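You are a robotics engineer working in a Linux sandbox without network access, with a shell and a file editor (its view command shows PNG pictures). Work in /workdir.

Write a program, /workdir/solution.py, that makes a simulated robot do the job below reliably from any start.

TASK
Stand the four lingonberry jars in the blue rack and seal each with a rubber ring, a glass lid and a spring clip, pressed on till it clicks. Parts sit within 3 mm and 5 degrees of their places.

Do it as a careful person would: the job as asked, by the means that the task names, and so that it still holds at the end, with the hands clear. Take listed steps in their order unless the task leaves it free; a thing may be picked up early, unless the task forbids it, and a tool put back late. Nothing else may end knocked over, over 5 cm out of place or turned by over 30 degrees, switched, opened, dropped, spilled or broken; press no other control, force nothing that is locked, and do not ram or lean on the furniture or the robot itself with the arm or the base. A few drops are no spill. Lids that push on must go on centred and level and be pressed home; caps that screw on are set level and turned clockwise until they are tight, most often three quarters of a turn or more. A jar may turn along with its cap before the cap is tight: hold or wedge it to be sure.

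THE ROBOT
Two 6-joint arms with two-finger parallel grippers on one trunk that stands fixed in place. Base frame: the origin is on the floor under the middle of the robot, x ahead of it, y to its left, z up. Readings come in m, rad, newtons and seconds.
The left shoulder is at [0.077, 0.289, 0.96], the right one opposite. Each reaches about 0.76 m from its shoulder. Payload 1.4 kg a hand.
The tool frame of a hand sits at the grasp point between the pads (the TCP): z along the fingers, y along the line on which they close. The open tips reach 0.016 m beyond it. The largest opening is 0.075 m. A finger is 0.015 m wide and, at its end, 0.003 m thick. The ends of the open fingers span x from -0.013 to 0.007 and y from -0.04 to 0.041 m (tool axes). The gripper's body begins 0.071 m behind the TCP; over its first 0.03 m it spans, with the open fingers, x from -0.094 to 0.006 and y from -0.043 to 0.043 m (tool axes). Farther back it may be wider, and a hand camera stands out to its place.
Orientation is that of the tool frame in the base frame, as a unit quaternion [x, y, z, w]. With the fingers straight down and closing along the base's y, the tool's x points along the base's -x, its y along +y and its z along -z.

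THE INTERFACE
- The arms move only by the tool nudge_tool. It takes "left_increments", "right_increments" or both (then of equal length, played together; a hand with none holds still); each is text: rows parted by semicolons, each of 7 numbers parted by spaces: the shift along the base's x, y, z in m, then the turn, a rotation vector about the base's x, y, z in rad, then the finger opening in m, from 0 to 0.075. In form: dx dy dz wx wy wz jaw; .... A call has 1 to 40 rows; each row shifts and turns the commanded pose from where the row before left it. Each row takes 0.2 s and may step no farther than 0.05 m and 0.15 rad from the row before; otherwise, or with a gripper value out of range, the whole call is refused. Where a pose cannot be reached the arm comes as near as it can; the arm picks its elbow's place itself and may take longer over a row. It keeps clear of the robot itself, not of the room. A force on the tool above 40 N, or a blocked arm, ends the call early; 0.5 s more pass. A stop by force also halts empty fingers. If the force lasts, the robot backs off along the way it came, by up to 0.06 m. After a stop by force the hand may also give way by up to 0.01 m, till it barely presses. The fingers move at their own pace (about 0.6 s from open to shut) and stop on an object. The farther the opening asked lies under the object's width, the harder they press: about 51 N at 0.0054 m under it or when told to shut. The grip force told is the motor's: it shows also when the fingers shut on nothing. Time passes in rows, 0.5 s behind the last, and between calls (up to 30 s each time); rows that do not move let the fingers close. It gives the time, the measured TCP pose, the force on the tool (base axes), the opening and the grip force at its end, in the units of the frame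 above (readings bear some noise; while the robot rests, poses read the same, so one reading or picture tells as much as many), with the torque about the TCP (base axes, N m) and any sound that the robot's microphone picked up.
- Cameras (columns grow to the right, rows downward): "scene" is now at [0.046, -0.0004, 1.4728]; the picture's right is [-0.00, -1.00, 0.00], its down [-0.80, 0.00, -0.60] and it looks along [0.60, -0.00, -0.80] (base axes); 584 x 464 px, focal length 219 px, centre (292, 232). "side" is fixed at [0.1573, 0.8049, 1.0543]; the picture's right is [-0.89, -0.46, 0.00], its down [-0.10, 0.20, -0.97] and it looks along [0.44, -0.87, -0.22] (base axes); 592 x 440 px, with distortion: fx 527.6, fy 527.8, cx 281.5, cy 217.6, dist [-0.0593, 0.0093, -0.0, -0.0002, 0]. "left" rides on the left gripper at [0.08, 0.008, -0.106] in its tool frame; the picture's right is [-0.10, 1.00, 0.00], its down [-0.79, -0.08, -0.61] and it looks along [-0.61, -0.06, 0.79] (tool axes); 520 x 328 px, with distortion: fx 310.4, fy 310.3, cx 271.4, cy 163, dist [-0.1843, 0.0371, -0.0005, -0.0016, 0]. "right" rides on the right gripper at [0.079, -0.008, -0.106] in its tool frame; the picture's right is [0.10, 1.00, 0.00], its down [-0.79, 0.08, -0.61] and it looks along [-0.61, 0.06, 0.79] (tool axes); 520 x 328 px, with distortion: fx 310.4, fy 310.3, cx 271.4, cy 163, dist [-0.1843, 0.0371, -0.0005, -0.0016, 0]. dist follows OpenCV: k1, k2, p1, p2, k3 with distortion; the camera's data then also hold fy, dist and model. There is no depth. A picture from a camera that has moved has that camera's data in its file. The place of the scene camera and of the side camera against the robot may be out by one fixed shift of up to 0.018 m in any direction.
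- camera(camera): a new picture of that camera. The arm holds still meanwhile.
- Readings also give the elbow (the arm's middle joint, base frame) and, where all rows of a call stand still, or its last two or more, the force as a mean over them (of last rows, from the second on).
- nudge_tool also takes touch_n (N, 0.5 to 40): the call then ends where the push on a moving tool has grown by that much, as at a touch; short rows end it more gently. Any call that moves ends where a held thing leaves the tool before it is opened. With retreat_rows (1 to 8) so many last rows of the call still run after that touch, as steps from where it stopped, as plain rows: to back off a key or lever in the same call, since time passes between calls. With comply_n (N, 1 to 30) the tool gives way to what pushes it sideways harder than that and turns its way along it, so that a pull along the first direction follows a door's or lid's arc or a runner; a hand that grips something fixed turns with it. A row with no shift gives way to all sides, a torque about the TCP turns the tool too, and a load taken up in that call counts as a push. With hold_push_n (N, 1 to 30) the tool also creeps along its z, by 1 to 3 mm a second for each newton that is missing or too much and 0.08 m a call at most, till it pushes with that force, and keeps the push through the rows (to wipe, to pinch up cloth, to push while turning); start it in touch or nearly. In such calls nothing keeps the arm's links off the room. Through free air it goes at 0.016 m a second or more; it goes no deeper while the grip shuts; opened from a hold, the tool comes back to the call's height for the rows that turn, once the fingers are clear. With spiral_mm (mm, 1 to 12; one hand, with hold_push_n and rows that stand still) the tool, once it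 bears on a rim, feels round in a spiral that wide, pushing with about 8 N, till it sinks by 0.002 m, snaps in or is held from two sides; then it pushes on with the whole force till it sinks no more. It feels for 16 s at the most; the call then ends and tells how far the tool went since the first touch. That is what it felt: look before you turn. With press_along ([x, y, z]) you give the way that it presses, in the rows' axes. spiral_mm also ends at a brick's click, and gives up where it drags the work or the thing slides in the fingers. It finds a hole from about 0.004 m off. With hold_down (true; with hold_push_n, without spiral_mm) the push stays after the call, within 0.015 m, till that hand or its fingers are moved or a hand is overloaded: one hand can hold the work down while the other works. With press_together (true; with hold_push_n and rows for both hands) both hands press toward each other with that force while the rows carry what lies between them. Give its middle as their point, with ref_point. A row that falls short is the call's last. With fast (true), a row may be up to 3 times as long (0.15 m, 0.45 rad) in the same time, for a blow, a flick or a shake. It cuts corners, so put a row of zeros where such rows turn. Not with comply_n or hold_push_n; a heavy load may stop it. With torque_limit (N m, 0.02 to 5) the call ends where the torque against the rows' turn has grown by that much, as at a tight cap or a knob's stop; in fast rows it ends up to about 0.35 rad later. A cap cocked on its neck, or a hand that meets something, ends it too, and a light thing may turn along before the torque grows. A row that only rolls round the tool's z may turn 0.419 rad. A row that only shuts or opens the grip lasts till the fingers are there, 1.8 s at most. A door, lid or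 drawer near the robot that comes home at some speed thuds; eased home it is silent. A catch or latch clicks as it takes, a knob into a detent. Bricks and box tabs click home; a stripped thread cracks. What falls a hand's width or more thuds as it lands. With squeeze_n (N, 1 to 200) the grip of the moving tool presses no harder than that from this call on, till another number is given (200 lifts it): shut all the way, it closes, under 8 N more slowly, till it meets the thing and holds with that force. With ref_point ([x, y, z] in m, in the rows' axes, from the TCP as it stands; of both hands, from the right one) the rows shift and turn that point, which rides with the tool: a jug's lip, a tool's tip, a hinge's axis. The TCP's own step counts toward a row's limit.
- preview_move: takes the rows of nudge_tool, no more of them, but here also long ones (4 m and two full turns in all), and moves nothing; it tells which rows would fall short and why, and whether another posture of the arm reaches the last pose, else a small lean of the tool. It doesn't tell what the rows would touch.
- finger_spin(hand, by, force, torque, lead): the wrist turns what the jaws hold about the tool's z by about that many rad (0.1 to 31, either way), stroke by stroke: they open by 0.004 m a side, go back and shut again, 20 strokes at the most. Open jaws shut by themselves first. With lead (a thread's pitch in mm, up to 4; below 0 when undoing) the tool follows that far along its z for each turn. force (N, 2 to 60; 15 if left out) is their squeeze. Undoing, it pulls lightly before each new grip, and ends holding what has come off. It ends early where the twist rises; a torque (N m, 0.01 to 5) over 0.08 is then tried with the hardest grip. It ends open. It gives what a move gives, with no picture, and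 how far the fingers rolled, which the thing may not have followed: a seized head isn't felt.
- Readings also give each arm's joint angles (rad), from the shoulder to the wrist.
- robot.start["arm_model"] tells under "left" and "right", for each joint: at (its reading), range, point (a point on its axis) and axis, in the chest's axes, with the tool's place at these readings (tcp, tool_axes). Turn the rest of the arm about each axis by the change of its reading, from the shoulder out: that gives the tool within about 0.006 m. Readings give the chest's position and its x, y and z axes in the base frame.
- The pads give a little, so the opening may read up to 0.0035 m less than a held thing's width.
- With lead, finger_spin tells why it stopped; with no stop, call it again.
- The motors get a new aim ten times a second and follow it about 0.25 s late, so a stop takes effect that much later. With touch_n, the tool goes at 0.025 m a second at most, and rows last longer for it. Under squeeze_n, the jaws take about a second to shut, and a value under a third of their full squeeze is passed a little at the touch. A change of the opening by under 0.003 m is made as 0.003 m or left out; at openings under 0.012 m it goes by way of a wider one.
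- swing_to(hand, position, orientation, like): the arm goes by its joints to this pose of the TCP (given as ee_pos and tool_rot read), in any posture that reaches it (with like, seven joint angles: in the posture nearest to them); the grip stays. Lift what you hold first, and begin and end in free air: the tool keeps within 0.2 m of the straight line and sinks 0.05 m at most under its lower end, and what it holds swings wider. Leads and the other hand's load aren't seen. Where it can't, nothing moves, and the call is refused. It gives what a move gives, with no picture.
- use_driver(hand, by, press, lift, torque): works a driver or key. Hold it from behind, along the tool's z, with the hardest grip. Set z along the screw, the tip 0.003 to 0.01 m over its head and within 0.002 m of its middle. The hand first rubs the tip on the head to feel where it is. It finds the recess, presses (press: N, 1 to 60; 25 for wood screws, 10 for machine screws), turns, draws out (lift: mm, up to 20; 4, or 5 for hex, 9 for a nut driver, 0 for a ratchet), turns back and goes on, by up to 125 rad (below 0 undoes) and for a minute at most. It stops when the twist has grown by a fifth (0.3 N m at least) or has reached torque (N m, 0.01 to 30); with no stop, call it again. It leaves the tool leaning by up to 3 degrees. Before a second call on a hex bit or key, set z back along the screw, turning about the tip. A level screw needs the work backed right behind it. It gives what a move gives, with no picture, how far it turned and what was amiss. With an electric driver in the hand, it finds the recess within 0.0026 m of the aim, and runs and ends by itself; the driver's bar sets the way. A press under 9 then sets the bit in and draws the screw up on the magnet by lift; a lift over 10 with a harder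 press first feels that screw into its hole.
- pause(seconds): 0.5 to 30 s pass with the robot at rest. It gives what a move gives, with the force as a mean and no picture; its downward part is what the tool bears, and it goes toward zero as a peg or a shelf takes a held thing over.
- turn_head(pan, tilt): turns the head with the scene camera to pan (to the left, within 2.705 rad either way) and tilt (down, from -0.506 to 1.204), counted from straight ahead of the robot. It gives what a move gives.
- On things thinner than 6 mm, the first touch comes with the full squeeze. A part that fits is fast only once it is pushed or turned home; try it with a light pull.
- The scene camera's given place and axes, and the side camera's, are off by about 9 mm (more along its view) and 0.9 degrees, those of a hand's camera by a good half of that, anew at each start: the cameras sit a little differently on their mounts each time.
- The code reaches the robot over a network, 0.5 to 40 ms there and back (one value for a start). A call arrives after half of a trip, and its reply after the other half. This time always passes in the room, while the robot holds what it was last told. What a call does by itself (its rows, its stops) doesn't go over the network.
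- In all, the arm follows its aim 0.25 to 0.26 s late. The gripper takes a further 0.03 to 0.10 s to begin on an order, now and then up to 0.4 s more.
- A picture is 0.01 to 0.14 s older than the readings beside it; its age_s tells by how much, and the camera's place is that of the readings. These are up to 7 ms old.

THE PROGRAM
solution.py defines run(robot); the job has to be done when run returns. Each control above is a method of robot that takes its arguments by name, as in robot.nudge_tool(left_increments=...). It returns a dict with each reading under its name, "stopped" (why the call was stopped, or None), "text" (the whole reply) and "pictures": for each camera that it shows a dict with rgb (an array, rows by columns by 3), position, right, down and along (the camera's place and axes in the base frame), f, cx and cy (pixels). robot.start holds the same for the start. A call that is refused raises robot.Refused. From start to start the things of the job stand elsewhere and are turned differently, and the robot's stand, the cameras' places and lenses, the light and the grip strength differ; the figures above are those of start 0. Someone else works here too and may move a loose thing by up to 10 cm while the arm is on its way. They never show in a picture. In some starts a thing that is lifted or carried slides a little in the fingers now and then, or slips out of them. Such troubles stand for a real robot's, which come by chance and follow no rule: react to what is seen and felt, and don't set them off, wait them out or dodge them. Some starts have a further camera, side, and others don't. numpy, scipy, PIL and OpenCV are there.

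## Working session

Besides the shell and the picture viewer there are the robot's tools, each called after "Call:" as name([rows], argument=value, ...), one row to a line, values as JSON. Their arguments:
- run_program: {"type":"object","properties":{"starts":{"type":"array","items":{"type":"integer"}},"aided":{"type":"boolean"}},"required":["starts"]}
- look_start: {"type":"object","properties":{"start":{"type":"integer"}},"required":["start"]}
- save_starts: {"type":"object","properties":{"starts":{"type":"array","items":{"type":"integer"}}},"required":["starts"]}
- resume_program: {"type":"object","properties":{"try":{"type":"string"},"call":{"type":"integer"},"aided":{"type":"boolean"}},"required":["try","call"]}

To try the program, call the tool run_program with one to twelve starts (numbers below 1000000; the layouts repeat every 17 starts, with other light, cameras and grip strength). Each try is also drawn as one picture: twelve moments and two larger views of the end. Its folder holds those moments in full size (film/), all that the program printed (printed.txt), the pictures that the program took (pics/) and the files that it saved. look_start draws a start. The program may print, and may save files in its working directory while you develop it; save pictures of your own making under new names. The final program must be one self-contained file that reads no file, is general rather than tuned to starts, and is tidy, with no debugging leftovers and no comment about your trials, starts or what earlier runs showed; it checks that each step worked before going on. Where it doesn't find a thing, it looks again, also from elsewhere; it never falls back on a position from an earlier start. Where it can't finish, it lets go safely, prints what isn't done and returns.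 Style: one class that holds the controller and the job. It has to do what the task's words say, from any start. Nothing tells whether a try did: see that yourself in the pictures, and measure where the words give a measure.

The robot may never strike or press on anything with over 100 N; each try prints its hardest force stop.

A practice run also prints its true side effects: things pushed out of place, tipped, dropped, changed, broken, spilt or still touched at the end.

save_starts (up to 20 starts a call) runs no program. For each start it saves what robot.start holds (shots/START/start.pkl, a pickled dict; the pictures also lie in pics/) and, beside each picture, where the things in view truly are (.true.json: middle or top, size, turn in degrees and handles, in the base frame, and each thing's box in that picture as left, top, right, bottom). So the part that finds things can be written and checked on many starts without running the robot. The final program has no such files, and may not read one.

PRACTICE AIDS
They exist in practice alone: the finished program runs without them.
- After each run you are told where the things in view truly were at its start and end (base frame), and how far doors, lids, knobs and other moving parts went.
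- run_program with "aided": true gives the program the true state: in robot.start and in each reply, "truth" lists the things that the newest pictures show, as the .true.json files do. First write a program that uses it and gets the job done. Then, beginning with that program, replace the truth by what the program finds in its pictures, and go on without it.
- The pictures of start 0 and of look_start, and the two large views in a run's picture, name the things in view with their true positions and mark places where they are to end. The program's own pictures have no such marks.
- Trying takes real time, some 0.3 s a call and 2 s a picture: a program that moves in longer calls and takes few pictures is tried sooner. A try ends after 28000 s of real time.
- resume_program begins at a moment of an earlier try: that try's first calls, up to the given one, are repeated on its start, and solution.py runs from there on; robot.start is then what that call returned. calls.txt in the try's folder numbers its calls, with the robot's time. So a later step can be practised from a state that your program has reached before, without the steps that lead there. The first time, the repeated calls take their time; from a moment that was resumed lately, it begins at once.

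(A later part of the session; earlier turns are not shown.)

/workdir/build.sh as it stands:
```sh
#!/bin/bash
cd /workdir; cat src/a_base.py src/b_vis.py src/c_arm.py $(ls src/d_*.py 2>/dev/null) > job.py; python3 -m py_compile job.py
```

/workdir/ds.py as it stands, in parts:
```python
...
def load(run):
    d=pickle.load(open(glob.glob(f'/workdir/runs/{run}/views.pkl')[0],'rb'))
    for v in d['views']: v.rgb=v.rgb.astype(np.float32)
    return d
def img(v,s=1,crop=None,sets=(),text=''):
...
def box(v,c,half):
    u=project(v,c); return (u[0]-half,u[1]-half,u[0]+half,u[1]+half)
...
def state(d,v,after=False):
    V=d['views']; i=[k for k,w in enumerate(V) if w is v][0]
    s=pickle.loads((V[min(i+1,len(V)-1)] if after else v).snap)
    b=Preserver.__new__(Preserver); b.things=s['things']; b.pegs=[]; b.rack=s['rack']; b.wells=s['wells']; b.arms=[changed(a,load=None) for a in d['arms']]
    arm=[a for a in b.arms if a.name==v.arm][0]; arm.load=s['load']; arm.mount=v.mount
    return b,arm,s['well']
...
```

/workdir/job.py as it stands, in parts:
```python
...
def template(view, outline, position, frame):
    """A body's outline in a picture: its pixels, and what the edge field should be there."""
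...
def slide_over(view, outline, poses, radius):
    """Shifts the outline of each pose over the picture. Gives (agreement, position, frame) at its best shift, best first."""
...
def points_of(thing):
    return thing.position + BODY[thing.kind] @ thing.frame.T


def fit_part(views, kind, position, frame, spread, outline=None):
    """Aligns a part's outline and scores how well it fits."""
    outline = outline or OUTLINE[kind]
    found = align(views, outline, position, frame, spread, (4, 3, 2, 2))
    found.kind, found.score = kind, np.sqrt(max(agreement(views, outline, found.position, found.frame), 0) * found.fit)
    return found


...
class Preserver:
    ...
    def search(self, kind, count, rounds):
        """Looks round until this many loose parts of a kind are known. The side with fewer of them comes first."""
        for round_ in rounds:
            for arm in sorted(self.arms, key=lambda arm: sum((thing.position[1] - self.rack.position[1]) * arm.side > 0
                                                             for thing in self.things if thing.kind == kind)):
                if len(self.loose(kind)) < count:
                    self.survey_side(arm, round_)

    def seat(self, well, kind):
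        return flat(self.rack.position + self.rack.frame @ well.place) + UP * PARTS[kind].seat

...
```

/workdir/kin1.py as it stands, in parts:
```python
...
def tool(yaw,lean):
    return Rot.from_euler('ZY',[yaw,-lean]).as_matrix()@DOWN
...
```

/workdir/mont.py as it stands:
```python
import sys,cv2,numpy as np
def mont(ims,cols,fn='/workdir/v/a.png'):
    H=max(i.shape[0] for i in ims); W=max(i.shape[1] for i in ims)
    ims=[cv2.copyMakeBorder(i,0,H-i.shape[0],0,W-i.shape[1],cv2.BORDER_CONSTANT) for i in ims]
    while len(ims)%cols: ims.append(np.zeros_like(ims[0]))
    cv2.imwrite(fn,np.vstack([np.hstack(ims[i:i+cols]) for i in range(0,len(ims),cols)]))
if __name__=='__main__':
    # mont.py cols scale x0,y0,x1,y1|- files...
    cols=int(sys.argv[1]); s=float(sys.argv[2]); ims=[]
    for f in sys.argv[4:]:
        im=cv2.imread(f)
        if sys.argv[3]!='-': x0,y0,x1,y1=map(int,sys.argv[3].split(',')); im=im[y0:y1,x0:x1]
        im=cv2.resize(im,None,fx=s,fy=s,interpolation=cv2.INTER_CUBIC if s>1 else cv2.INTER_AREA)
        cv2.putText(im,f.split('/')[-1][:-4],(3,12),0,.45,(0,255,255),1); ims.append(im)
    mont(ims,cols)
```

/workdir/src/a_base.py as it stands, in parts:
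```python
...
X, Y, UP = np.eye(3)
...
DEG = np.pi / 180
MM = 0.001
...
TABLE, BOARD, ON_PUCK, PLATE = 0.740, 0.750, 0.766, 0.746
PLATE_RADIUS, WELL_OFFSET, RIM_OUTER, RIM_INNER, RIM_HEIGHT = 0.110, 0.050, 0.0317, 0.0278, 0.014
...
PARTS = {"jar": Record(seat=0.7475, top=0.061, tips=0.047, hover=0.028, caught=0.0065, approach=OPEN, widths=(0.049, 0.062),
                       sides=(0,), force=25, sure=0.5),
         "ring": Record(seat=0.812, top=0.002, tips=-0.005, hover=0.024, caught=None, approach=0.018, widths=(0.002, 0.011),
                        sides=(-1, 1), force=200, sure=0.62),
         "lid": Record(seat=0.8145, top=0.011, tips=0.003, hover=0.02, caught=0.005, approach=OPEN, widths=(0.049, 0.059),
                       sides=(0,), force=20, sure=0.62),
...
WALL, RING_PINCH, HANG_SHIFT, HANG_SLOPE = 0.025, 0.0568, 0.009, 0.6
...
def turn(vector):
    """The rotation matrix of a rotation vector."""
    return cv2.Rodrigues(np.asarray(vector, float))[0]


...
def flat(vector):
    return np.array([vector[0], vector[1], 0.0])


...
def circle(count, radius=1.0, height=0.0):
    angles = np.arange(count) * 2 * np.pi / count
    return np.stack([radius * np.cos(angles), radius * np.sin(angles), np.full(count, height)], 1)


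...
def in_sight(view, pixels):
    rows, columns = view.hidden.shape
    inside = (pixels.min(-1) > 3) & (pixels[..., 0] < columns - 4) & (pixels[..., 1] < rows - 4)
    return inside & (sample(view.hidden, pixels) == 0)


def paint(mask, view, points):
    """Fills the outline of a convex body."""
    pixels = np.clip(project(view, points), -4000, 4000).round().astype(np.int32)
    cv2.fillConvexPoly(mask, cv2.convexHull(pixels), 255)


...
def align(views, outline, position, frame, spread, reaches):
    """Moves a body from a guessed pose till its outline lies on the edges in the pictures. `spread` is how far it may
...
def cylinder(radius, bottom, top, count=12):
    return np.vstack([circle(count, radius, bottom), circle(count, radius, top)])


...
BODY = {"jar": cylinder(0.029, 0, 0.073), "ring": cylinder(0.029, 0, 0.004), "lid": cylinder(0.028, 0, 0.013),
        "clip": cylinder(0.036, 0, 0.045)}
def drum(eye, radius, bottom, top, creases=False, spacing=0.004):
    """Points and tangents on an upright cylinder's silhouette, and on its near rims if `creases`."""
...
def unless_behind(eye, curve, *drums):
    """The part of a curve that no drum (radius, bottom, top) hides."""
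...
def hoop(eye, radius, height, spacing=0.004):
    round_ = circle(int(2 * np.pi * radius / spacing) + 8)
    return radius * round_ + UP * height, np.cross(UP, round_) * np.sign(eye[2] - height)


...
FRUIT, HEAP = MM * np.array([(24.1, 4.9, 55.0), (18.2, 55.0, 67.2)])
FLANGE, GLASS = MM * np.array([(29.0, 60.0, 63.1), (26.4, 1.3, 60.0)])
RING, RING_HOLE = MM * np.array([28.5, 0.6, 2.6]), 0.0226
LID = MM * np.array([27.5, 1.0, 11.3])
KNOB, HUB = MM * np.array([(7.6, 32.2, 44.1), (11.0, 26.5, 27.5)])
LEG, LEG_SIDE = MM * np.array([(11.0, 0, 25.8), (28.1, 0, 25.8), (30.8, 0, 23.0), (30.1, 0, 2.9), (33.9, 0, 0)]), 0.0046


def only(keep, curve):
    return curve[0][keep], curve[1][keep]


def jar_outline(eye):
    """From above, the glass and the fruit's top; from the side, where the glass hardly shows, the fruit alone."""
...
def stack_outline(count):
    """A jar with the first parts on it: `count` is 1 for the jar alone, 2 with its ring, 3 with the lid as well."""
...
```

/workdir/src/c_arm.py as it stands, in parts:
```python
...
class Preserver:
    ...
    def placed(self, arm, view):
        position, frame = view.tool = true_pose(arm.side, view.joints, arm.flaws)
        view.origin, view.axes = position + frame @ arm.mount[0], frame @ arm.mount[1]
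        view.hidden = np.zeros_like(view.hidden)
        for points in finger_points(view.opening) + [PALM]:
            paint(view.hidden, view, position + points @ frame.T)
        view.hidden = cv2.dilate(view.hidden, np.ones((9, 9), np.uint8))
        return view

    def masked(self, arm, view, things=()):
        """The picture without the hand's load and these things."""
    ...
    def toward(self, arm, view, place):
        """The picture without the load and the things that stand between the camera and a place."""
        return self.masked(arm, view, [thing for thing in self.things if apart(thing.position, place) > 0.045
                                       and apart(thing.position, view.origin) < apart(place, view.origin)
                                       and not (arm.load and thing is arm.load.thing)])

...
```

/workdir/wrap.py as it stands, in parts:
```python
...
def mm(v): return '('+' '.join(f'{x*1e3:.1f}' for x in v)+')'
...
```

```bash
cd /workdir && cat wrap.py ds.py sv.py t14.py t20.py
```

```text
"""development wrapper: logs calls, views and truth"""
import pickle, time, os, traceback, numpy as np, job
from job import *
cv2.setNumThreads(1)
np.set_printoptions(precision=4,suppress=True,linewidth=190)
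class Rec:
    def __init__(s,robot): s._r=robot; s.start=robot.start; s.Refused=robot.Refused; s.n=0; s.note(robot.start)
    def note(s,r):
        if r.get('truth'): s.now=r['truth']
    def __getattr__(s,name):
        if name=='now': return []
        f=getattr(s._r,name)
        def g(**k):
            r=f(**k); s.n+=1; s.note(r); return r
        return g
KIND={'lingonberry jar':'jar','rubber ring':'ring','glass lid':'lid','spring clip':'clip','preserving rack':'rack'}
STATE=('arms','rack','things','wells','pucks','rack_sightings')
def mm(v): return '('+' '.join(f'{x*1e3:.1f}' for x in v)+')'
def tl(f): return f'{angle_between(UP,f[:,2])/DEG:.1f}'
def centre(t):
    c=np.array(t['centre'],float)
    if KIND.get(t['name'])=='clip': y=t['yaw']*DEG; c[:2]-=.0063*np.array([-np.sin(y),np.cos(y)])
    return c
class Dev(Preserver):
    def __init__(s,robot,ck=None):
        s.out=open('out.txt','w'); s.views=[]; s.tag=''; s.t0=time.time(); s.step=0
        if ck is None: super().__init__(Rec(robot))
        else:
            d=pickle.load(open(ck,'rb')); d['step']-=1; s.robot=Rec(robot); s.reading=robot.start; s.heard=''; s.robot.n=d.pop('n'); s.step=d.pop('step'); s.__dict__.update(d)
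    def say(s,*a): print(f"[{s.robot.n} {s.reading['time_s']:.0f}s]",*a,file=s.out,flush=True)
    def report(s,t): s.say('TROUBLE',t)
    def ck(s): 
        os.makedirs('ck',exist_ok=True); d={k:v for k,v in vars(s).items() if k not in('out','views','tag','t0','robot','reading','heard')}; d['n']=s.robot.n; pickle.dump(d,open(f'ck/{s.robot.n}.pkl','wb'))
    def picture(s,arm):
        v=super().picture(arm); v.arm=arm.name; v.tag=s.tag; v.truth=s.robot.now; v.call=s.robot.n
        w=changed(v,rgb=v.rgb.astype(np.uint8),mount=arm.mount,step=s.step,snap=pickle.dumps(dict(load=arm.load,rack=s.rack,wells=s.wells,things=s.things,well=getattr(s,'cur',None))))
        s.views.append(w); return v
    def send(s,arm,*a,**k):
        ok=super().send(arm,*a,**k)
        odd=[l for l in s.reading['text'].split('\n') if not l.startswith(('left_','right_','time','chest','head','left joints','right joints','truth'))]
        if odd: s.say('  !',arm.name,[o[:110] for o in odd])
        return ok
    def true(s,kind,p):
        T=[t for t in s.robot.now if KIND.get(t['name'])==kind]
        return min(T,key=lambda t:np.linalg.norm(centre(t)-p)) if T else None
    def fit_all(s,level,kind): s.tag='search'; super().fit_all(level,kind)
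    def next_move(s,kind,wells):
        s.step+=1; s.ck(); t=time.process_time(); m=super().next_move(kind,wells); s.say(f'=== step {s.step} {kind} known {len(s.loose(kind))} plan {time.process_time()-t:.1f}s',m and f'{m.arm.name} {m.thing.position.round(3)} tilt {tl(m.thing.frame)} cost {m.cost:.1f} lean {m.lean/DEG:.0f} yaw {m.yaw/DEG:.0f} side {m.side}')
        if m: s.cur=m.well
        s.tag='take'
        if s.step>s.limit: raise KeyboardInterrupt
        return m
    def sight_again(s,arm,view,thing,r):
        ok=super().sight_again(arm,view,thing,r); t=s.true(thing.kind,thing.position); s.say(' seen' if ok else ' NOT SEEN',thing.position.round(4),'tilt',tl(thing.frame),f'score {thing.score:.2f}',t and (t['centre'],t['tilt'])); return ok
    def reach_in(s,arm,p,f,*a):
        super().reach_in(arm,p,f,*a); s.say(' in err',mm(s.pose(arm)[0]-p)); s.tag='held'
    def pinch_lightly(s,arm):
        super().pinch_lightly(arm); s.say(' pinch',arm.jaw,s.reading[arm.name+'_grasp_force'])
    def see_load(s,arm,view,*a):
        p=arm.load.position.copy(); f=super().see_load(arm,view,*a); l=arm.load
        s.say(' load',mm(l.position),'d',mm(f.position-p),f'pitch {np.arctan2(-f.frame[0,2],-f.frame[2,2])/DEG:.1f} roll {f.frame[1,2]/DEG:.1f} score {f.score:.2f}/{f.known:.2f} w {s.opening(arm):.4f}'); return f
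    def sight_jar(s,arm,view,well):
        f=super().sight_jar(arm,view,well); s.say(' jar',f and (mm(f.position-s.seat(well,'jar')),round(float(f.score),2))); return f
    def sight_rack(s,arm,view,*a):
        f=super().sight_rack(arm,view,*a); s.say(' rack',f and (mm(f.position-s.rack.position),round(float(f.fit),2),f.seen)); return f
    def put(s,arm,well): s.tag='put'; return super().put(arm,well)
    def let_go(s,arm,o):
        super().let_go(arm,o); s.tag='inspect'
    def press(s,arm):
        z=s.pose(arm)[0].copy(); n=s.robot.n; e=z-arm.aim[0]; r=super().press(arm); s.say(' press',r,'steps',s.robot.n-n-1,'before',mm(e),'moved',mm(s.pose(arm)[0]-z)); return r
    def centre(s,*a): s.say(' PINCH'); s.tag='pinch'; return super().centre(*a)
    def lower(s,arm,seat,yaw):
        r=super().lower(arm,seat,yaw); p,f=s.pose(arm); s.say(' lower',r,'load off seat',mm(p+f@arm.load.position-seat)); s.tag='put'; return r
    def find_seat(s,*a): r=super().find_seat(*a); s.tag='hover'; return r
    def loosen(s,m): s.tag='take'; super().loosen(m); s.tag='take'
    def examine(s,arm,view,well,thing):
        r=super().examine(arm,view,well,thing); t=s.true(thing.kind,thing.position); j=s.true('jar',s.seat(well,'jar')+UP*.03)
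        s.say(' EXAMINE',thing.kind,r,'truth',t and (t['centre'][2],t['tilt'],j and mm((centre(t)-centre(j))[:2])))
        if s.cheat and t and thing.kind in('ring','lid') and t['tilt']>2:
            thing.frame=tilt_to(unit(UP+.18*unit(flat(centre(t)-centre(j))))); return 'crooked'
        return r
    def save(s):
        pickle.dump(dict(views=s.views,arms=s.arms,rack=s.rack,things=s.things,sightings=s.rack_sightings),open('views.pkl','wb')); s.say('real',round(time.time()-s.t0))
def develop(robot,ck=None,limit=40,cheat=False):
    b=Dev(robot,ck); b.limit=limit; b.cheat=cheat
    try:
        if ck or b.prepare(): b.work()
    except KeyboardInterrupt: b.say('LIMIT')
    except Exception: b.say(traceback.format_exc())
    finally: b.say('stacks',[len(w.stack) for w in b.wells]); b.save()
import sys,glob; sys.path.insert(0,'/workdir')
from wrap import *
from mont import mont
def load(run):
    d=pickle.load(open(glob.glob(f'/workdir/runs/{run}/views.pkl')[0],'rb'))
    for v in d['views']: v.rgb=v.rgb.astype(np.float32)
    return d
def img(v,s=1,crop=None,sets=(),text=''):
    im=cv2.resize(v.rgb[...,::-1].astype(np.uint8),None,fx=s,fy=s,interpolation=cv2.INTER_CUBIC if s>1 else cv2.INTER_AREA)
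    for uv,col in sets:
        for p in uv:
            if np.all(np.abs(p)<3000): cv2.circle(im,(int(round((p[0]+.5)*s-.5)),int(round((p[1]+.5)*s-.5))),1 if s>=2 else 0,col,-1)
    if crop is not None:
        x0,y0,x1,y1=[int(c*s) for c in crop]; im=cv2.copyMakeBorder(im,2000,2000,2000,2000,0)[y0+2000:y1+2000,x0+2000:x1+2000].copy()
    if text: cv2.putText(im,text,(3,12),0,.42,(0,0,0),3); cv2.putText(im,text,(3,12),0,.42,(0,255,255),1)
    return im
RUNS=['031_start2','031_start5']+[f'033_start{s}' for s in(4,7,9,13,14,16)]
def world(d):
    """truth -> model world, by the rack"""
    t=[t for v in d['views'] for t in v.truth if 'rack' in t['name']][0]
    y=turn_between(np.eye(3),d['rack'].frame)[2]-t['yaw']*DEG; y=(y+np.pi/4)%(np.pi/2)-np.pi/4; R=turn(UP*y)
    return lambda c: R@(np.array(c)-flat(t['centre']))+flat(d['rack'].position)
def closeups(kind):
    for r in RUNS:
        d=load(r); W=world(d)
        for v in d['views']:
            if isinstance(v.tag,dict) and KIND[v.tag['name']]==kind: yield r,v,v.tag,W(v.tag['centre'])
def box(v,c,half):
    u=project(v,c); return (u[0]-half,u[1]-half,u[0]+half,u[1]+half)
def rect(v,o,ex,ey,half=.05,s=8):
    a=np.arange(-half*1000*s,half*1000*s)/s/1000; P=o+a[None,:,None]*ex-a[:,None,None]*ey
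    im=cv2.remap(v.rgb,project(v,P).astype(np.float32),None,cv2.INTER_CUBIC); im=np.clip(im/np.percentile(im,97),0,1)**.9*255; im=im[...,::-1].astype(np.uint8).copy(); n=len(a)
    for k in range(-int(half*100),int(half*100)+1):
        u=int(n/2+k*10*s); cv2.line(im,(u,0),(u,8),(0,0,0)); cv2.line(im,(0,u),(8,u),(0,0,0)); cv2.putText(im,str(k*10),(u-8,20),0,.35,(0,0,0)); cv2.putText(im,str(-k*10),(10,u+4),0,.35,(0,0,0))
        for j in range(-int(half*100),int(half*100)+1): cv2.circle(im,(u,int(n/2+j*10*s)),1,(255,255,0),-1)
    return im
HT={'jar':.0365,'ring':.0015,'lid':.0065,'clip':.0225}
def draw(v,f,s=1.5,half=78,text='',outline=None):
    px,_=template(v,outline or OUTLINE[f.kind],f.position,f.frame)
    return img(v,s,box(v,f.position+f.frame[:,2]*HT[f.kind],half),[(px,(255,255,0))],text)
def state(d,v,after=False):
    V=d['views']; i=[k for k,w in enumerate(V) if w is v][0]
    s=pickle.loads((V[min(i+1,len(V)-1)] if after else v).snap)
    b=Preserver.__new__(Preserver); b.things=s['things']; b.pegs=[]; b.rack=s['rack']; b.wells=s['wells']; b.arms=[changed(a,load=None) for a in d['arms']]
    arm=[a for a in b.arms if a.name==v.arm][0]; arm.load=s['load']; arm.mount=v.mount
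    return b,arm,s['well']
def ckpt(run,n):
    b=Preserver.__new__(Preserver); b.__dict__.update(pickle.load(open(f'/workdir/runs/{run}/ck/{n}.pkl','rb'))); return b
# sv.py run cols scale call call ... : show the pictures taken at these calls (or ranges a-b)
from ds import *
d=load(sys.argv[1]); want=[tuple(map(int,(a.split('-')*2)[:2])) if '-' in a else (int(a),int(a)) for a in sys.argv[4:]]
mont([img(v,float(sys.argv[3]),text=f'{v.call} {v.tag}') for v in d['views'] if any(a<=v.call<=b for a,b in want)],int(sys.argv[2]))
from ds import *
d=load(sys.argv[1]); out=[]
for v in d['views']:
    if v.call in [int(a) for a in sys.argv[2:]]:
        b,arm,well=state(d,v)
        out.append(img(v,3,box(v,b.seat(well,'ring'),80),text=f'{v.call} {v.tag}'))
mont(out,3)
from ds import *
def orange(c):
    l=np.log(c+12); return l[...,0]-.5*l[...,1]-.5*l[...,2]+.5*l[...,0]-1.2*np.abs(l[...,1]-l[...,2]-.35)
def mk(tone,least): return lambda eye:[(p,t,tone,least) for p,t,_,_ in ring_outline(eye)]
out=[]
for r,calls in (('042_start2',(302,305,313)),('043_start2',(228,268,271,280,316,386,413,435)),('043_start7',(398,412))):
    d=load(r)
    for v in d['views']:
        if v.call in calls:
            b,arm,well=state(d,v); seat=b.seat(well,'ring'); w=b.toward(arm,v,seat); s=f'{r} {v.call}'
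            poses=[(seat,np.eye(3))]+[(seat+UP*.005,turn(a*12*DEG)) for a in circle(6)]
            for name,o in (('red',ring_outline),('none',mk(None,.08)),('or',mk(orange,.1))):
                R=slide_over(w,o,poses,.014)[:4]
                f=max([fit_part([w],'ring',p,fr,[.005]*3+[.1]*3,o) for _,p,fr in R],key=lambda f:f.score)
                s+=f' | {name} {mm(f.position-seat)} t{tl(f.frame)} s{f.score:.2f}'
                if name=='none': out.append(draw(v,f,2,55,f'{v.call}'))
            o=stack_outline(2); js=b.seat(well,'jar'); g=slide_over(w,o,[(js,np.eye(3))],.02)[0][1]
            j=fit_part([w],'jar',g,np.eye(3),[.005,.005,.0003,.003,.003,.001],o); print(s,f'| stack {j.score:.2f}')
mont(out,7)
```

```bash
cd /workdir && cp -r src old/src_ctx5 && python3 - <<'EOF'
import re
def sub(path, old, new, count=1):
    s=open(path).read(); assert s.count(old)>=1, (path, old[:60]); assert count!=1 or s.count(old)==1,(path,'multi',old[:60]); open(path,'w').write(s.replace(old,new))
A='src/a_base.py'
sub(A,'LID = MM * np.array([27.5, 1.0, 11.3])','LID = MM * np.array([27.8, 1.0, 11.3])')
sub(A,'''def only(keep, curve):''','''# The convex pieces of each part, for what it hides.
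PIECES = {"jar": [BODY["jar"]], "lid": [BODY["lid"]],
          "ring": [np.vstack([cylinder(radius, 0, 0.003, 16)[[i - 1, i, i + 15, i + 16]] for radius in (0.022, 0.029)])
                   for i in range(16)],
          "clip": [cylinder(0.0115, 0.026, 0.045)] + [np.vstack([piece - Y * 0.005, piece + Y * 0.005]) @ turn(UP * yaw * DEG)
                                                      for piece in (LEG[:2], LEG[1:]) for yaw in (0, 120, 240)]}


def only(keep, curve):''')
sub(A,'''          "ring": [np.vstack([cylinder(radius, 0, 0.003, 16)[[i - 1, i, i + 15, i + 16]] for radius in (0.022, 0.029)])
                   for i in range(16)],''','''          "ring": [cylinder(0.0035, 0, 0.003, 6) + spot for spot in circle(40, WALL)],''')
sub(A,'''LEG, LEG_SIDE = MM * np.array([(11.0, 0, 25.8), (28.1, 0, 25.8), (30.8, 0, 23.0), (30.1, 0, 2.9), (33.9, 0, 0)]), 0.0046


''','''LEG, LEG_SIDE = MM * np.array([(11.0, 0, 25.8), (28.1, 0, 25.8), (30.8, 0, 23.0), (30.1, 0, 2.9), (33.9, 0, 0)]), 0.0046

''')
C='src/c_arm.py'
sub(C,'''        hidden = np.zeros_like(view.hidden)
        for thing in things:
            paint(hidden, view, points_of(thing))
        if arm.load:
            points = view.tool[0] + (arm.load.position + BODY[arm.load.thing.kind] @ arm.load.frame.T) @ view.tool[1].T
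            paint(hidden, view, points)
''','''        hidden = np.zeros_like(view.hidden)
        for thing in things:
            paint(hidden, view, points_of(thing))
        for piece in PIECES[arm.load.thing.kind] if arm.load else ():
            paint(hidden, view, view.tool[0] + (arm.load.position + piece @ arm.load.frame.T) @ view.tool[1].T)
''')
EOF
./build.sh; ls runs | tail -8; cat > t21.py <<'EOF'
from ds import *
# hover pictures: how well is the jar seen with fine masks
out=[]
for r in ('042_start2','043_start2','043_start7'):
    d=load(r); prev=None
    for v in d['views']:
        if v.tag in('put','hover'):
            b,arm,well=state(d,v,True)
            if not arm.load: b,arm,well=state(d,v)
            if not arm.load: continue
            k=arm.load.thing.kind; seat=b.seat(well,k)
            if k=='jar':
                w=b.masked(arm,v,[t for x in b.wells for t in x.stack])
                _,p,f=slide_over(w,rack_outline,[(b.rack.position,b.rack.frame)],.015)[0]
                F=align([w],rack_outline,p,f,[.01,.01,.0005,.003,.003,.1],(6,4,3,2,2))
                print(r,v.call,v.tag,k,mm(F.position+F.frame@well.place-flat(seat)-UP*PLATE),f'{F.fit:.2f}',F.seen)
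            else:
                o=stack_outline(len(well.stack)); js=b.seat(well,'jar'); w=b.toward(arm,v,js)
                g=slide_over(w,o,[(js,np.eye(3))],.02)[0][1]
                F=fit_part([w],'jar',g,np.eye(3),[.005,.005,.0003,.003,.003,.001],o)
                print(r,v.call,v.tag,k,mm(F.position-js),f'score {F.score:.2f} fit {F.fit:.2f}',F.seen)
                if v.tag=='hover':
                    px,_=template(w,o,F.position,F.frame); ok=in_sight(w,px)
                    out.append(img(v,2,box(v,js+UP*.07,85),[(px[ok],(255,255,0))],f'{v.call}'))
mont(out[-10:],5)
EOF
python3 t21.py
```

```text
038_start0
039_start0
040_start1
040_start2
041_start2
042_start2
043_start2
043_start7
042_start2 59 put jar (-0.0 0.0 -0.1) 0.73 296
042_start2 62 put jar (0.9 2.3 1.2) 0.73 188
042_start2 122 put jar (-0.0 0.0 0.6) 0.70 208
042_start2 125 put jar (-0.0 2.2 0.6) 0.70 155
042_start2 149 put jar (0.0 -0.0 0.1) 0.69 137
042_start2 153 put jar (0.5 3.7 0.2) 0.75 73
042_start2 290 put ring (3.6 2.3 -0.1) score 0.56 fit 0.53 175
042_start2 294 put ring (3.4 3.8 0.4) score 0.54 fit 0.50 149
042_start2 337 put ring (-17.1 -4.2 -0.2) score 0.39 fit 0.39 168
042_start2 347 put ring (-17.5 -6.9 0.1) score 0.42 fit 0.47 187
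042_start2 351 put ring (-8.7 7.6 0.0) score 0.29 fit 0.30 174
042_start2 361 put ring (-18.0 -6.9 0.1) score 0.40 fit 0.42 187
042_start2 365 put ring (-19.0 -10.7 -0.2) score 0.37 fit 0.39 162
042_start2 435 put ring (-22.5 -10.8 0.3) score 0.35 fit 0.39 155
042_start2 445 put ring (-16.4 -8.8 -0.0) score 0.35 fit 0.36 187
042_start2 449 put ring (-9.0 8.6 -0.3) score 0.35 fit 0.40 176
042_start2 459 put ring (-17.0 -7.2 0.0) score 0.45 fit 0.49 187
042_start2 463 put ring (-8.9 7.3 -0.4) score 0.38 fit 0.41 179
042_start2 511 put ring (-23.7 -11.2 0.1) score 0.33 fit 0.32 155
042_start2 521 put ring (-17.0 -7.1 0.1) score 0.44 fit 0.48 187
042_start2 525 put ring (-23.8 -10.9 -0.2) score 0.35 fit 0.40 151
042_start2 535 put ring (-16.9 -7.4 0.0) score 0.43 fit 0.47 187
042_start2 539 put ring (-7.4 5.8 -0.1) score 0.30 fit 0.30 179
042_start2 587 put ring (-20.0 -11.2 0.0) score 0.42 fit 0.46 162
042_start2 597 put ring (-17.3 -6.9 0.1) score 0.42 fit 0.47 187
042_start2 601 put ring (-19.5 -12.5 -0.2) score 0.35 fit 0.34 159
042_start2 611 put ring (-19.7 -5.4 0.1) score 0.39 fit 0.41 188
042_start2 615 put ring (-19.4 -12.2 -0.2) score 0.38 fit 0.40 161
042_start2 663 put ring (-9.3 7.2 -0.2) score 0.40 fit 0.40 183
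042_start2 673 put ring (-17.0 -7.2 0.0) score 0.42 fit 0.47 187
042_start2 677 put ring (-20.3 -11.3 0.1) score 0.38 fit 0.40 154
042_start2 687 put ring (-16.6 -7.6 0.0) score 0.43 fit 0.48 187
042_start2 691 put ring (-19.7 -11.8 0.2) score 0.39 fit 0.44 158
042_start2 738 put ring (-20.9 -11.1 0.1) score 0.34 fit 0.37 158
042_start2 748 put ring (-16.9 -7.5 0.0) score 0.44 fit 0.51 187
042_start2 752 put ring (-9.2 6.7 -0.1) score 0.43 fit 0.46 184
042_start2 762 put ring (-17.3 -7.5 0.0) score 0.45 fit 0.49 187
042_start2 766 put ring (-20.6 -11.3 0.0) score 0.35 fit 0.41 153
042_start2 816 put ring (-7.2 2.3 -0.0) score 0.36 fit 0.42 173
042_start2 826 put ring (-17.1 -7.1 0.0) score 0.41 fit 0.44 187
042_start2 830 put ring (-6.5 3.3 -0.1) score 0.34 fit 0.37 172
042_start2 840 put ring (-16.7 -7.1 -0.0) score 0.45 fit 0.50 183
042_start2 844 put ring (-6.2 3.3 -0.3) score 0.35 fit 0.41 171
042_start2 888 put ring (-23.2 -11.3 0.0) score 0.28 fit 0.31 153
042_start2 898 put ring (-17.1 -7.2 -0.0) score 0.42 fit 0.43 187
042_start2 902 put ring (-9.6 7.4 -0.2) score 0.37 fit 0.41 174
042_start2 912 put ring (-17.4 -7.4 0.1) score 0.42 fit 0.46 187
042_start2 916 put ring (-20.6 -11.7 0.0) score 0.35 fit 0.39 153
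043_start2 59 put jar (0.0 -0.0 0.0) 0.71 299
043_start2 62 hover jar (0.3 2.6 1.2) 0.70 189
043_start2 126 put jar (-0.0 -0.0 0.3) 0.54 123
043_start2 129 hover jar (-1.7 0.4 1.3) 0.81 100
043_start2 152 put jar (0.0 0.1 -0.1) 0.92 89
043_start2 156 hover jar (0.5 -0.4 0.1) 0.76 54
043_start2 176 put jar (-0.0 -0.1 -0.5) 0.89 104
043_start2 179 hover jar (0.3 -3.0 -0.1) 0.76 51
043_start2 217 put ring (3.7 -3.8 0.1) score 0.49 fit 0.48 178
043_start2 220 hover ring (4.6 -2.3 0.6) score 0.48 fit 0.47 142
043_start2 256 put ring (1.3 0.4 0.1) score 0.62 fit 0.58 164
043_start2 260 hover ring (1.9 1.0 0.1) score 0.57 fit 0.56 148
043_start2 305 put ring (0.5 -5.9 0.4) score 0.51 fit 0.53 182
043_start2 308 hover ring (-0.3 -2.8 0.5) score 0.51 fit 0.52 146
043_start2 386 put lid (0.2 -2.0 0.3) score 0.76 fit 0.76 168
043_start2 391 hover lid (-0.2 -2.5 0.1) score 0.69 fit 0.74 117
043_start2 413 put lid (0.7 0.3 -0.2) score 0.82 fit 0.81 188
043_start2 416 hover lid (0.1 -1.0 -0.1) score 0.76 fit 0.88 94
043_start2 435 put lid (-0.8 1.0 -0.3) score 0.81 fit 0.85 188
043_start2 438 hover lid (-0.7 -1.1 0.0) score 0.65 fit 0.70 102
043_start7 90 put jar (-0.0 0.0 1.1) 0.76 229
043_start7 94 hover jar (-1.1 0.2 1.3) 0.74 141
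043_start7 132 put jar (0.1 0.1 0.1) 0.64 200
043_start7 137 hover jar (0.7 0.1 0.7) 0.76 118
043_start7 261 put jar (-0.0 0.0 -0.1) 0.53 119
043_start7 264 hover jar (-1.4 -0.6 0.3) 0.87 61
043_start7 387 put ring (-1.5 1.7 -0.0) score 0.60 fit 0.57 180
043_start7 390 hover ring (-0.5 1.2 0.5) score 0.62 fit 0.64 149
043_start7 412 put lid (0.5 1.8 0.4) score 0.76 fit 0.75 182
043_start7 415 hover lid (1.2 0.6 0.7) score 0.72 fit 0.80 92
043_start7 437 put clip (3.2 0.1 0.7) score 0.62 fit 0.49 168
043_start7 440 hover clip (1.6 1.8 1.1) score 0.75 fit 0.70 139
```

```bash
cd /workdir && cat > t22.py <<'EOF'
from ds import *
out=[]
for r,calls in (('043_start2',(217,220,256,305)),('043_start7',(387,390))):
    d=load(r)
    for v in d['views']:
        if v.call in calls:
            b,arm,well=state(d,v,True)
            if not arm.load: b,arm,well=state(d,v)
            o=stack_outline(1); js=b.seat(well,'jar'); w=b.toward(arm,v,js)
            g=slide_over(w,o,[(js,np.eye(3))],.02)[0][1]
            F=fit_part([w],'jar',g,np.eye(3),[.005,.005,.0003,.003,.003,.001],o)
            px,_=template(w,o,F.position,F.frame); ok=in_sight(w,px)
            out.append(img(v,3,box(v,F.position+UP*.05,72),[(px[ok],(255,255,0))],f'{v.call}'))
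mont(out,3)
EOF
python3 t22.py
```

```text
(no output)
```

View /workdir/v/a.png

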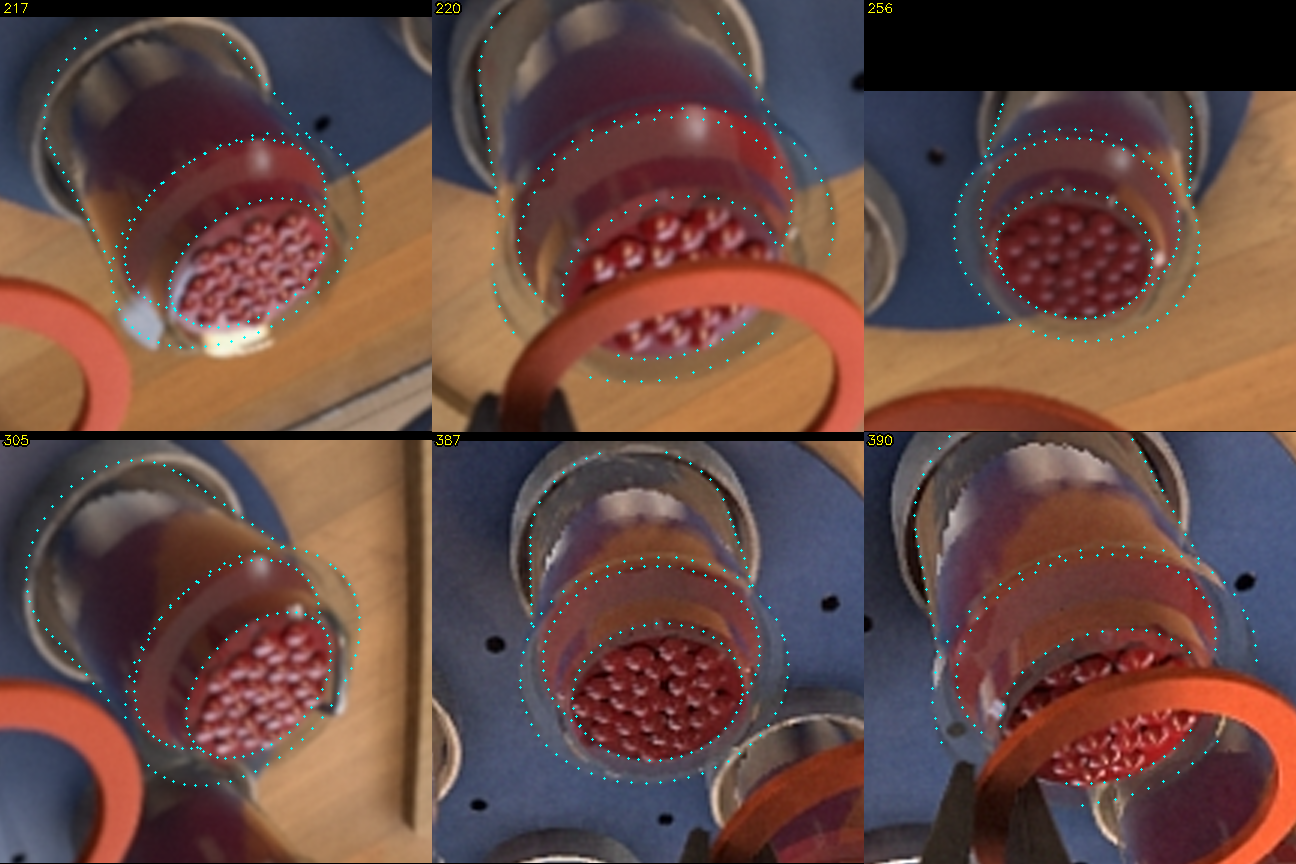

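```bash
cd /workdir && cat > ed.py <<'EOF'
def sub(path, old, new):
    path='/workdir/src/'+path if '/' not in path and not path.startswith('wrap') else path
    s=open(path).read(); assert s.count(old)==1, (path, s.count(old), old[:70]); open(path,'w').write(s.replace(old,new))
def fn(path, name, new):
    """replace a whole function or method"""
    import re
    path='/workdir/src/'+path; s=open(path).read()
    m=re.search(r'^( *)def '+name+r'\(.*?(?=^\1(?:def |# -|class )|^(?=\S)(?!def '+name+r'\()(?=def |# |[A-Z_]+.* = |class )|\Z)',s,re.S|re.M); assert m,name
    tail=s[m.start():m.end()]; gap=tail[len(tail.rstrip('\n')):]
    open(path,'w').write(s[:m.start()]+(new.strip('\n')+gap if new else '')+s[m.end():])
EOF
python3 - <<'EOF'
from ed import *
fn('a_base.py','stack_outline','''
def stack_outline(count):
    """A jar in its well with the first parts on it: `count` is 1 for the jar alone, 2 with its ring, 3 with the lid too."""
    ring_at, lid_at = (UP * (PARTS[kind].seat - PARTS["jar"].seat) for kind in ("ring", "lid"))
    floor = PLATE - PARTS["jar"].seat

    def outline(eye):
        well = [(*unless_behind(eye, drum(eye, RIM_OUTER, floor, floor + RIM_HEIGHT), GLASS, FLANGE), None, 0.1)]
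        if count == 1:
            return well + jar_outline(eye)
        rim, tangents = drum(eye - ring_at, *RING, spacing=0.002)
        curves = [unless_behind(eye, drum(eye, *GLASS), (FLANGE[0], FLANGE[1], lid_at[2])), (rim + ring_at, tangents)]
        if count == 2:
            return well + [(*curve, None, 0.05) for curve in curves + [hoop(eye, HEAP[0], HEAP[2], 0.003)]]
        return well + [(*unless_behind(eye, curve, (LID[0], lid_at[2], lid_at[2] + LID[2])), None, 0.05) for curve in curves] + [
            (*hoop(eye, LID[0], lid_at[2] + LID[2], 0.002), greenness, 0.05)]

    return outline
''')
EOF
./build.sh; tail -5 src/a_base.py; python3 t21.py | grep -v ' jar ' | awk 'NR<9 || NR>45'
```

```text
    return outline


OUTLINE = {"jar": jar_outline, "ring": ring_outline, "lid": lid_outline, "clip": clip_outline}
042_start2 290 put ring (3.5 1.7 -0.3) score 0.63 fit 0.62 201
042_start2 294 put ring (3.4 3.0 0.0) score 0.58 fit 0.56 180
042_start2 337 put ring (-16.1 -5.0 -0.4) score 0.36 fit 0.37 187
042_start2 347 put ring (-17.1 -7.1 0.0) score 0.41 fit 0.49 230
042_start2 351 put ring (-8.2 6.2 0.1) score 0.34 fit 0.35 204
042_start2 361 put ring (-15.0 -7.5 -0.1) score 0.36 fit 0.41 230
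042_start2 365 put ring (-19.1 -10.7 -0.3) score 0.36 fit 0.40 180
042_start2 435 put ring (-22.3 -10.6 0.1) score 0.34 fit 0.39 176
043_start2 260 hover ring (1.9 0.7 0.0) score 0.61 fit 0.61 174
043_start2 305 put ring (-0.0 -6.0 0.6) score 0.57 fit 0.62 214
043_start2 308 hover ring (0.1 -3.1 0.4) score 0.57 fit 0.59 179
043_start2 386 put lid (0.6 -2.2 0.2) score 0.76 fit 0.77 185
043_start2 391 hover lid (0.3 -2.2 -0.1) score 0.74 fit 0.80 148
043_start2 413 put lid (1.1 -0.0 -0.4) score 0.85 fit 0.85 230
043_start2 416 hover lid (1.0 -1.2 -0.3) score 0.77 fit 0.85 130
043_start2 435 put lid (-0.6 0.1 -0.7) score 0.85 fit 0.88 230
043_start2 438 hover lid (-0.3 -2.0 -0.2) score 0.73 fit 0.80 132
043_start7 387 put ring (-1.7 1.9 -0.1) score 0.63 fit 0.60 209
043_start7 390 hover ring (-0.7 1.6 0.2) score 0.68 fit 0.70 182
043_start7 412 put lid (0.3 1.3 0.2) score 0.77 fit 0.75 211
043_start7 415 hover lid (1.1 0.2 0.5) score 0.70 fit 0.76 108
043_start7 437 put clip (2.7 0.2 0.8) score 0.65 fit 0.55 187
043_start7 440 hover clip (1.4 1.3 0.8) score 0.74 fit 0.70 155
```

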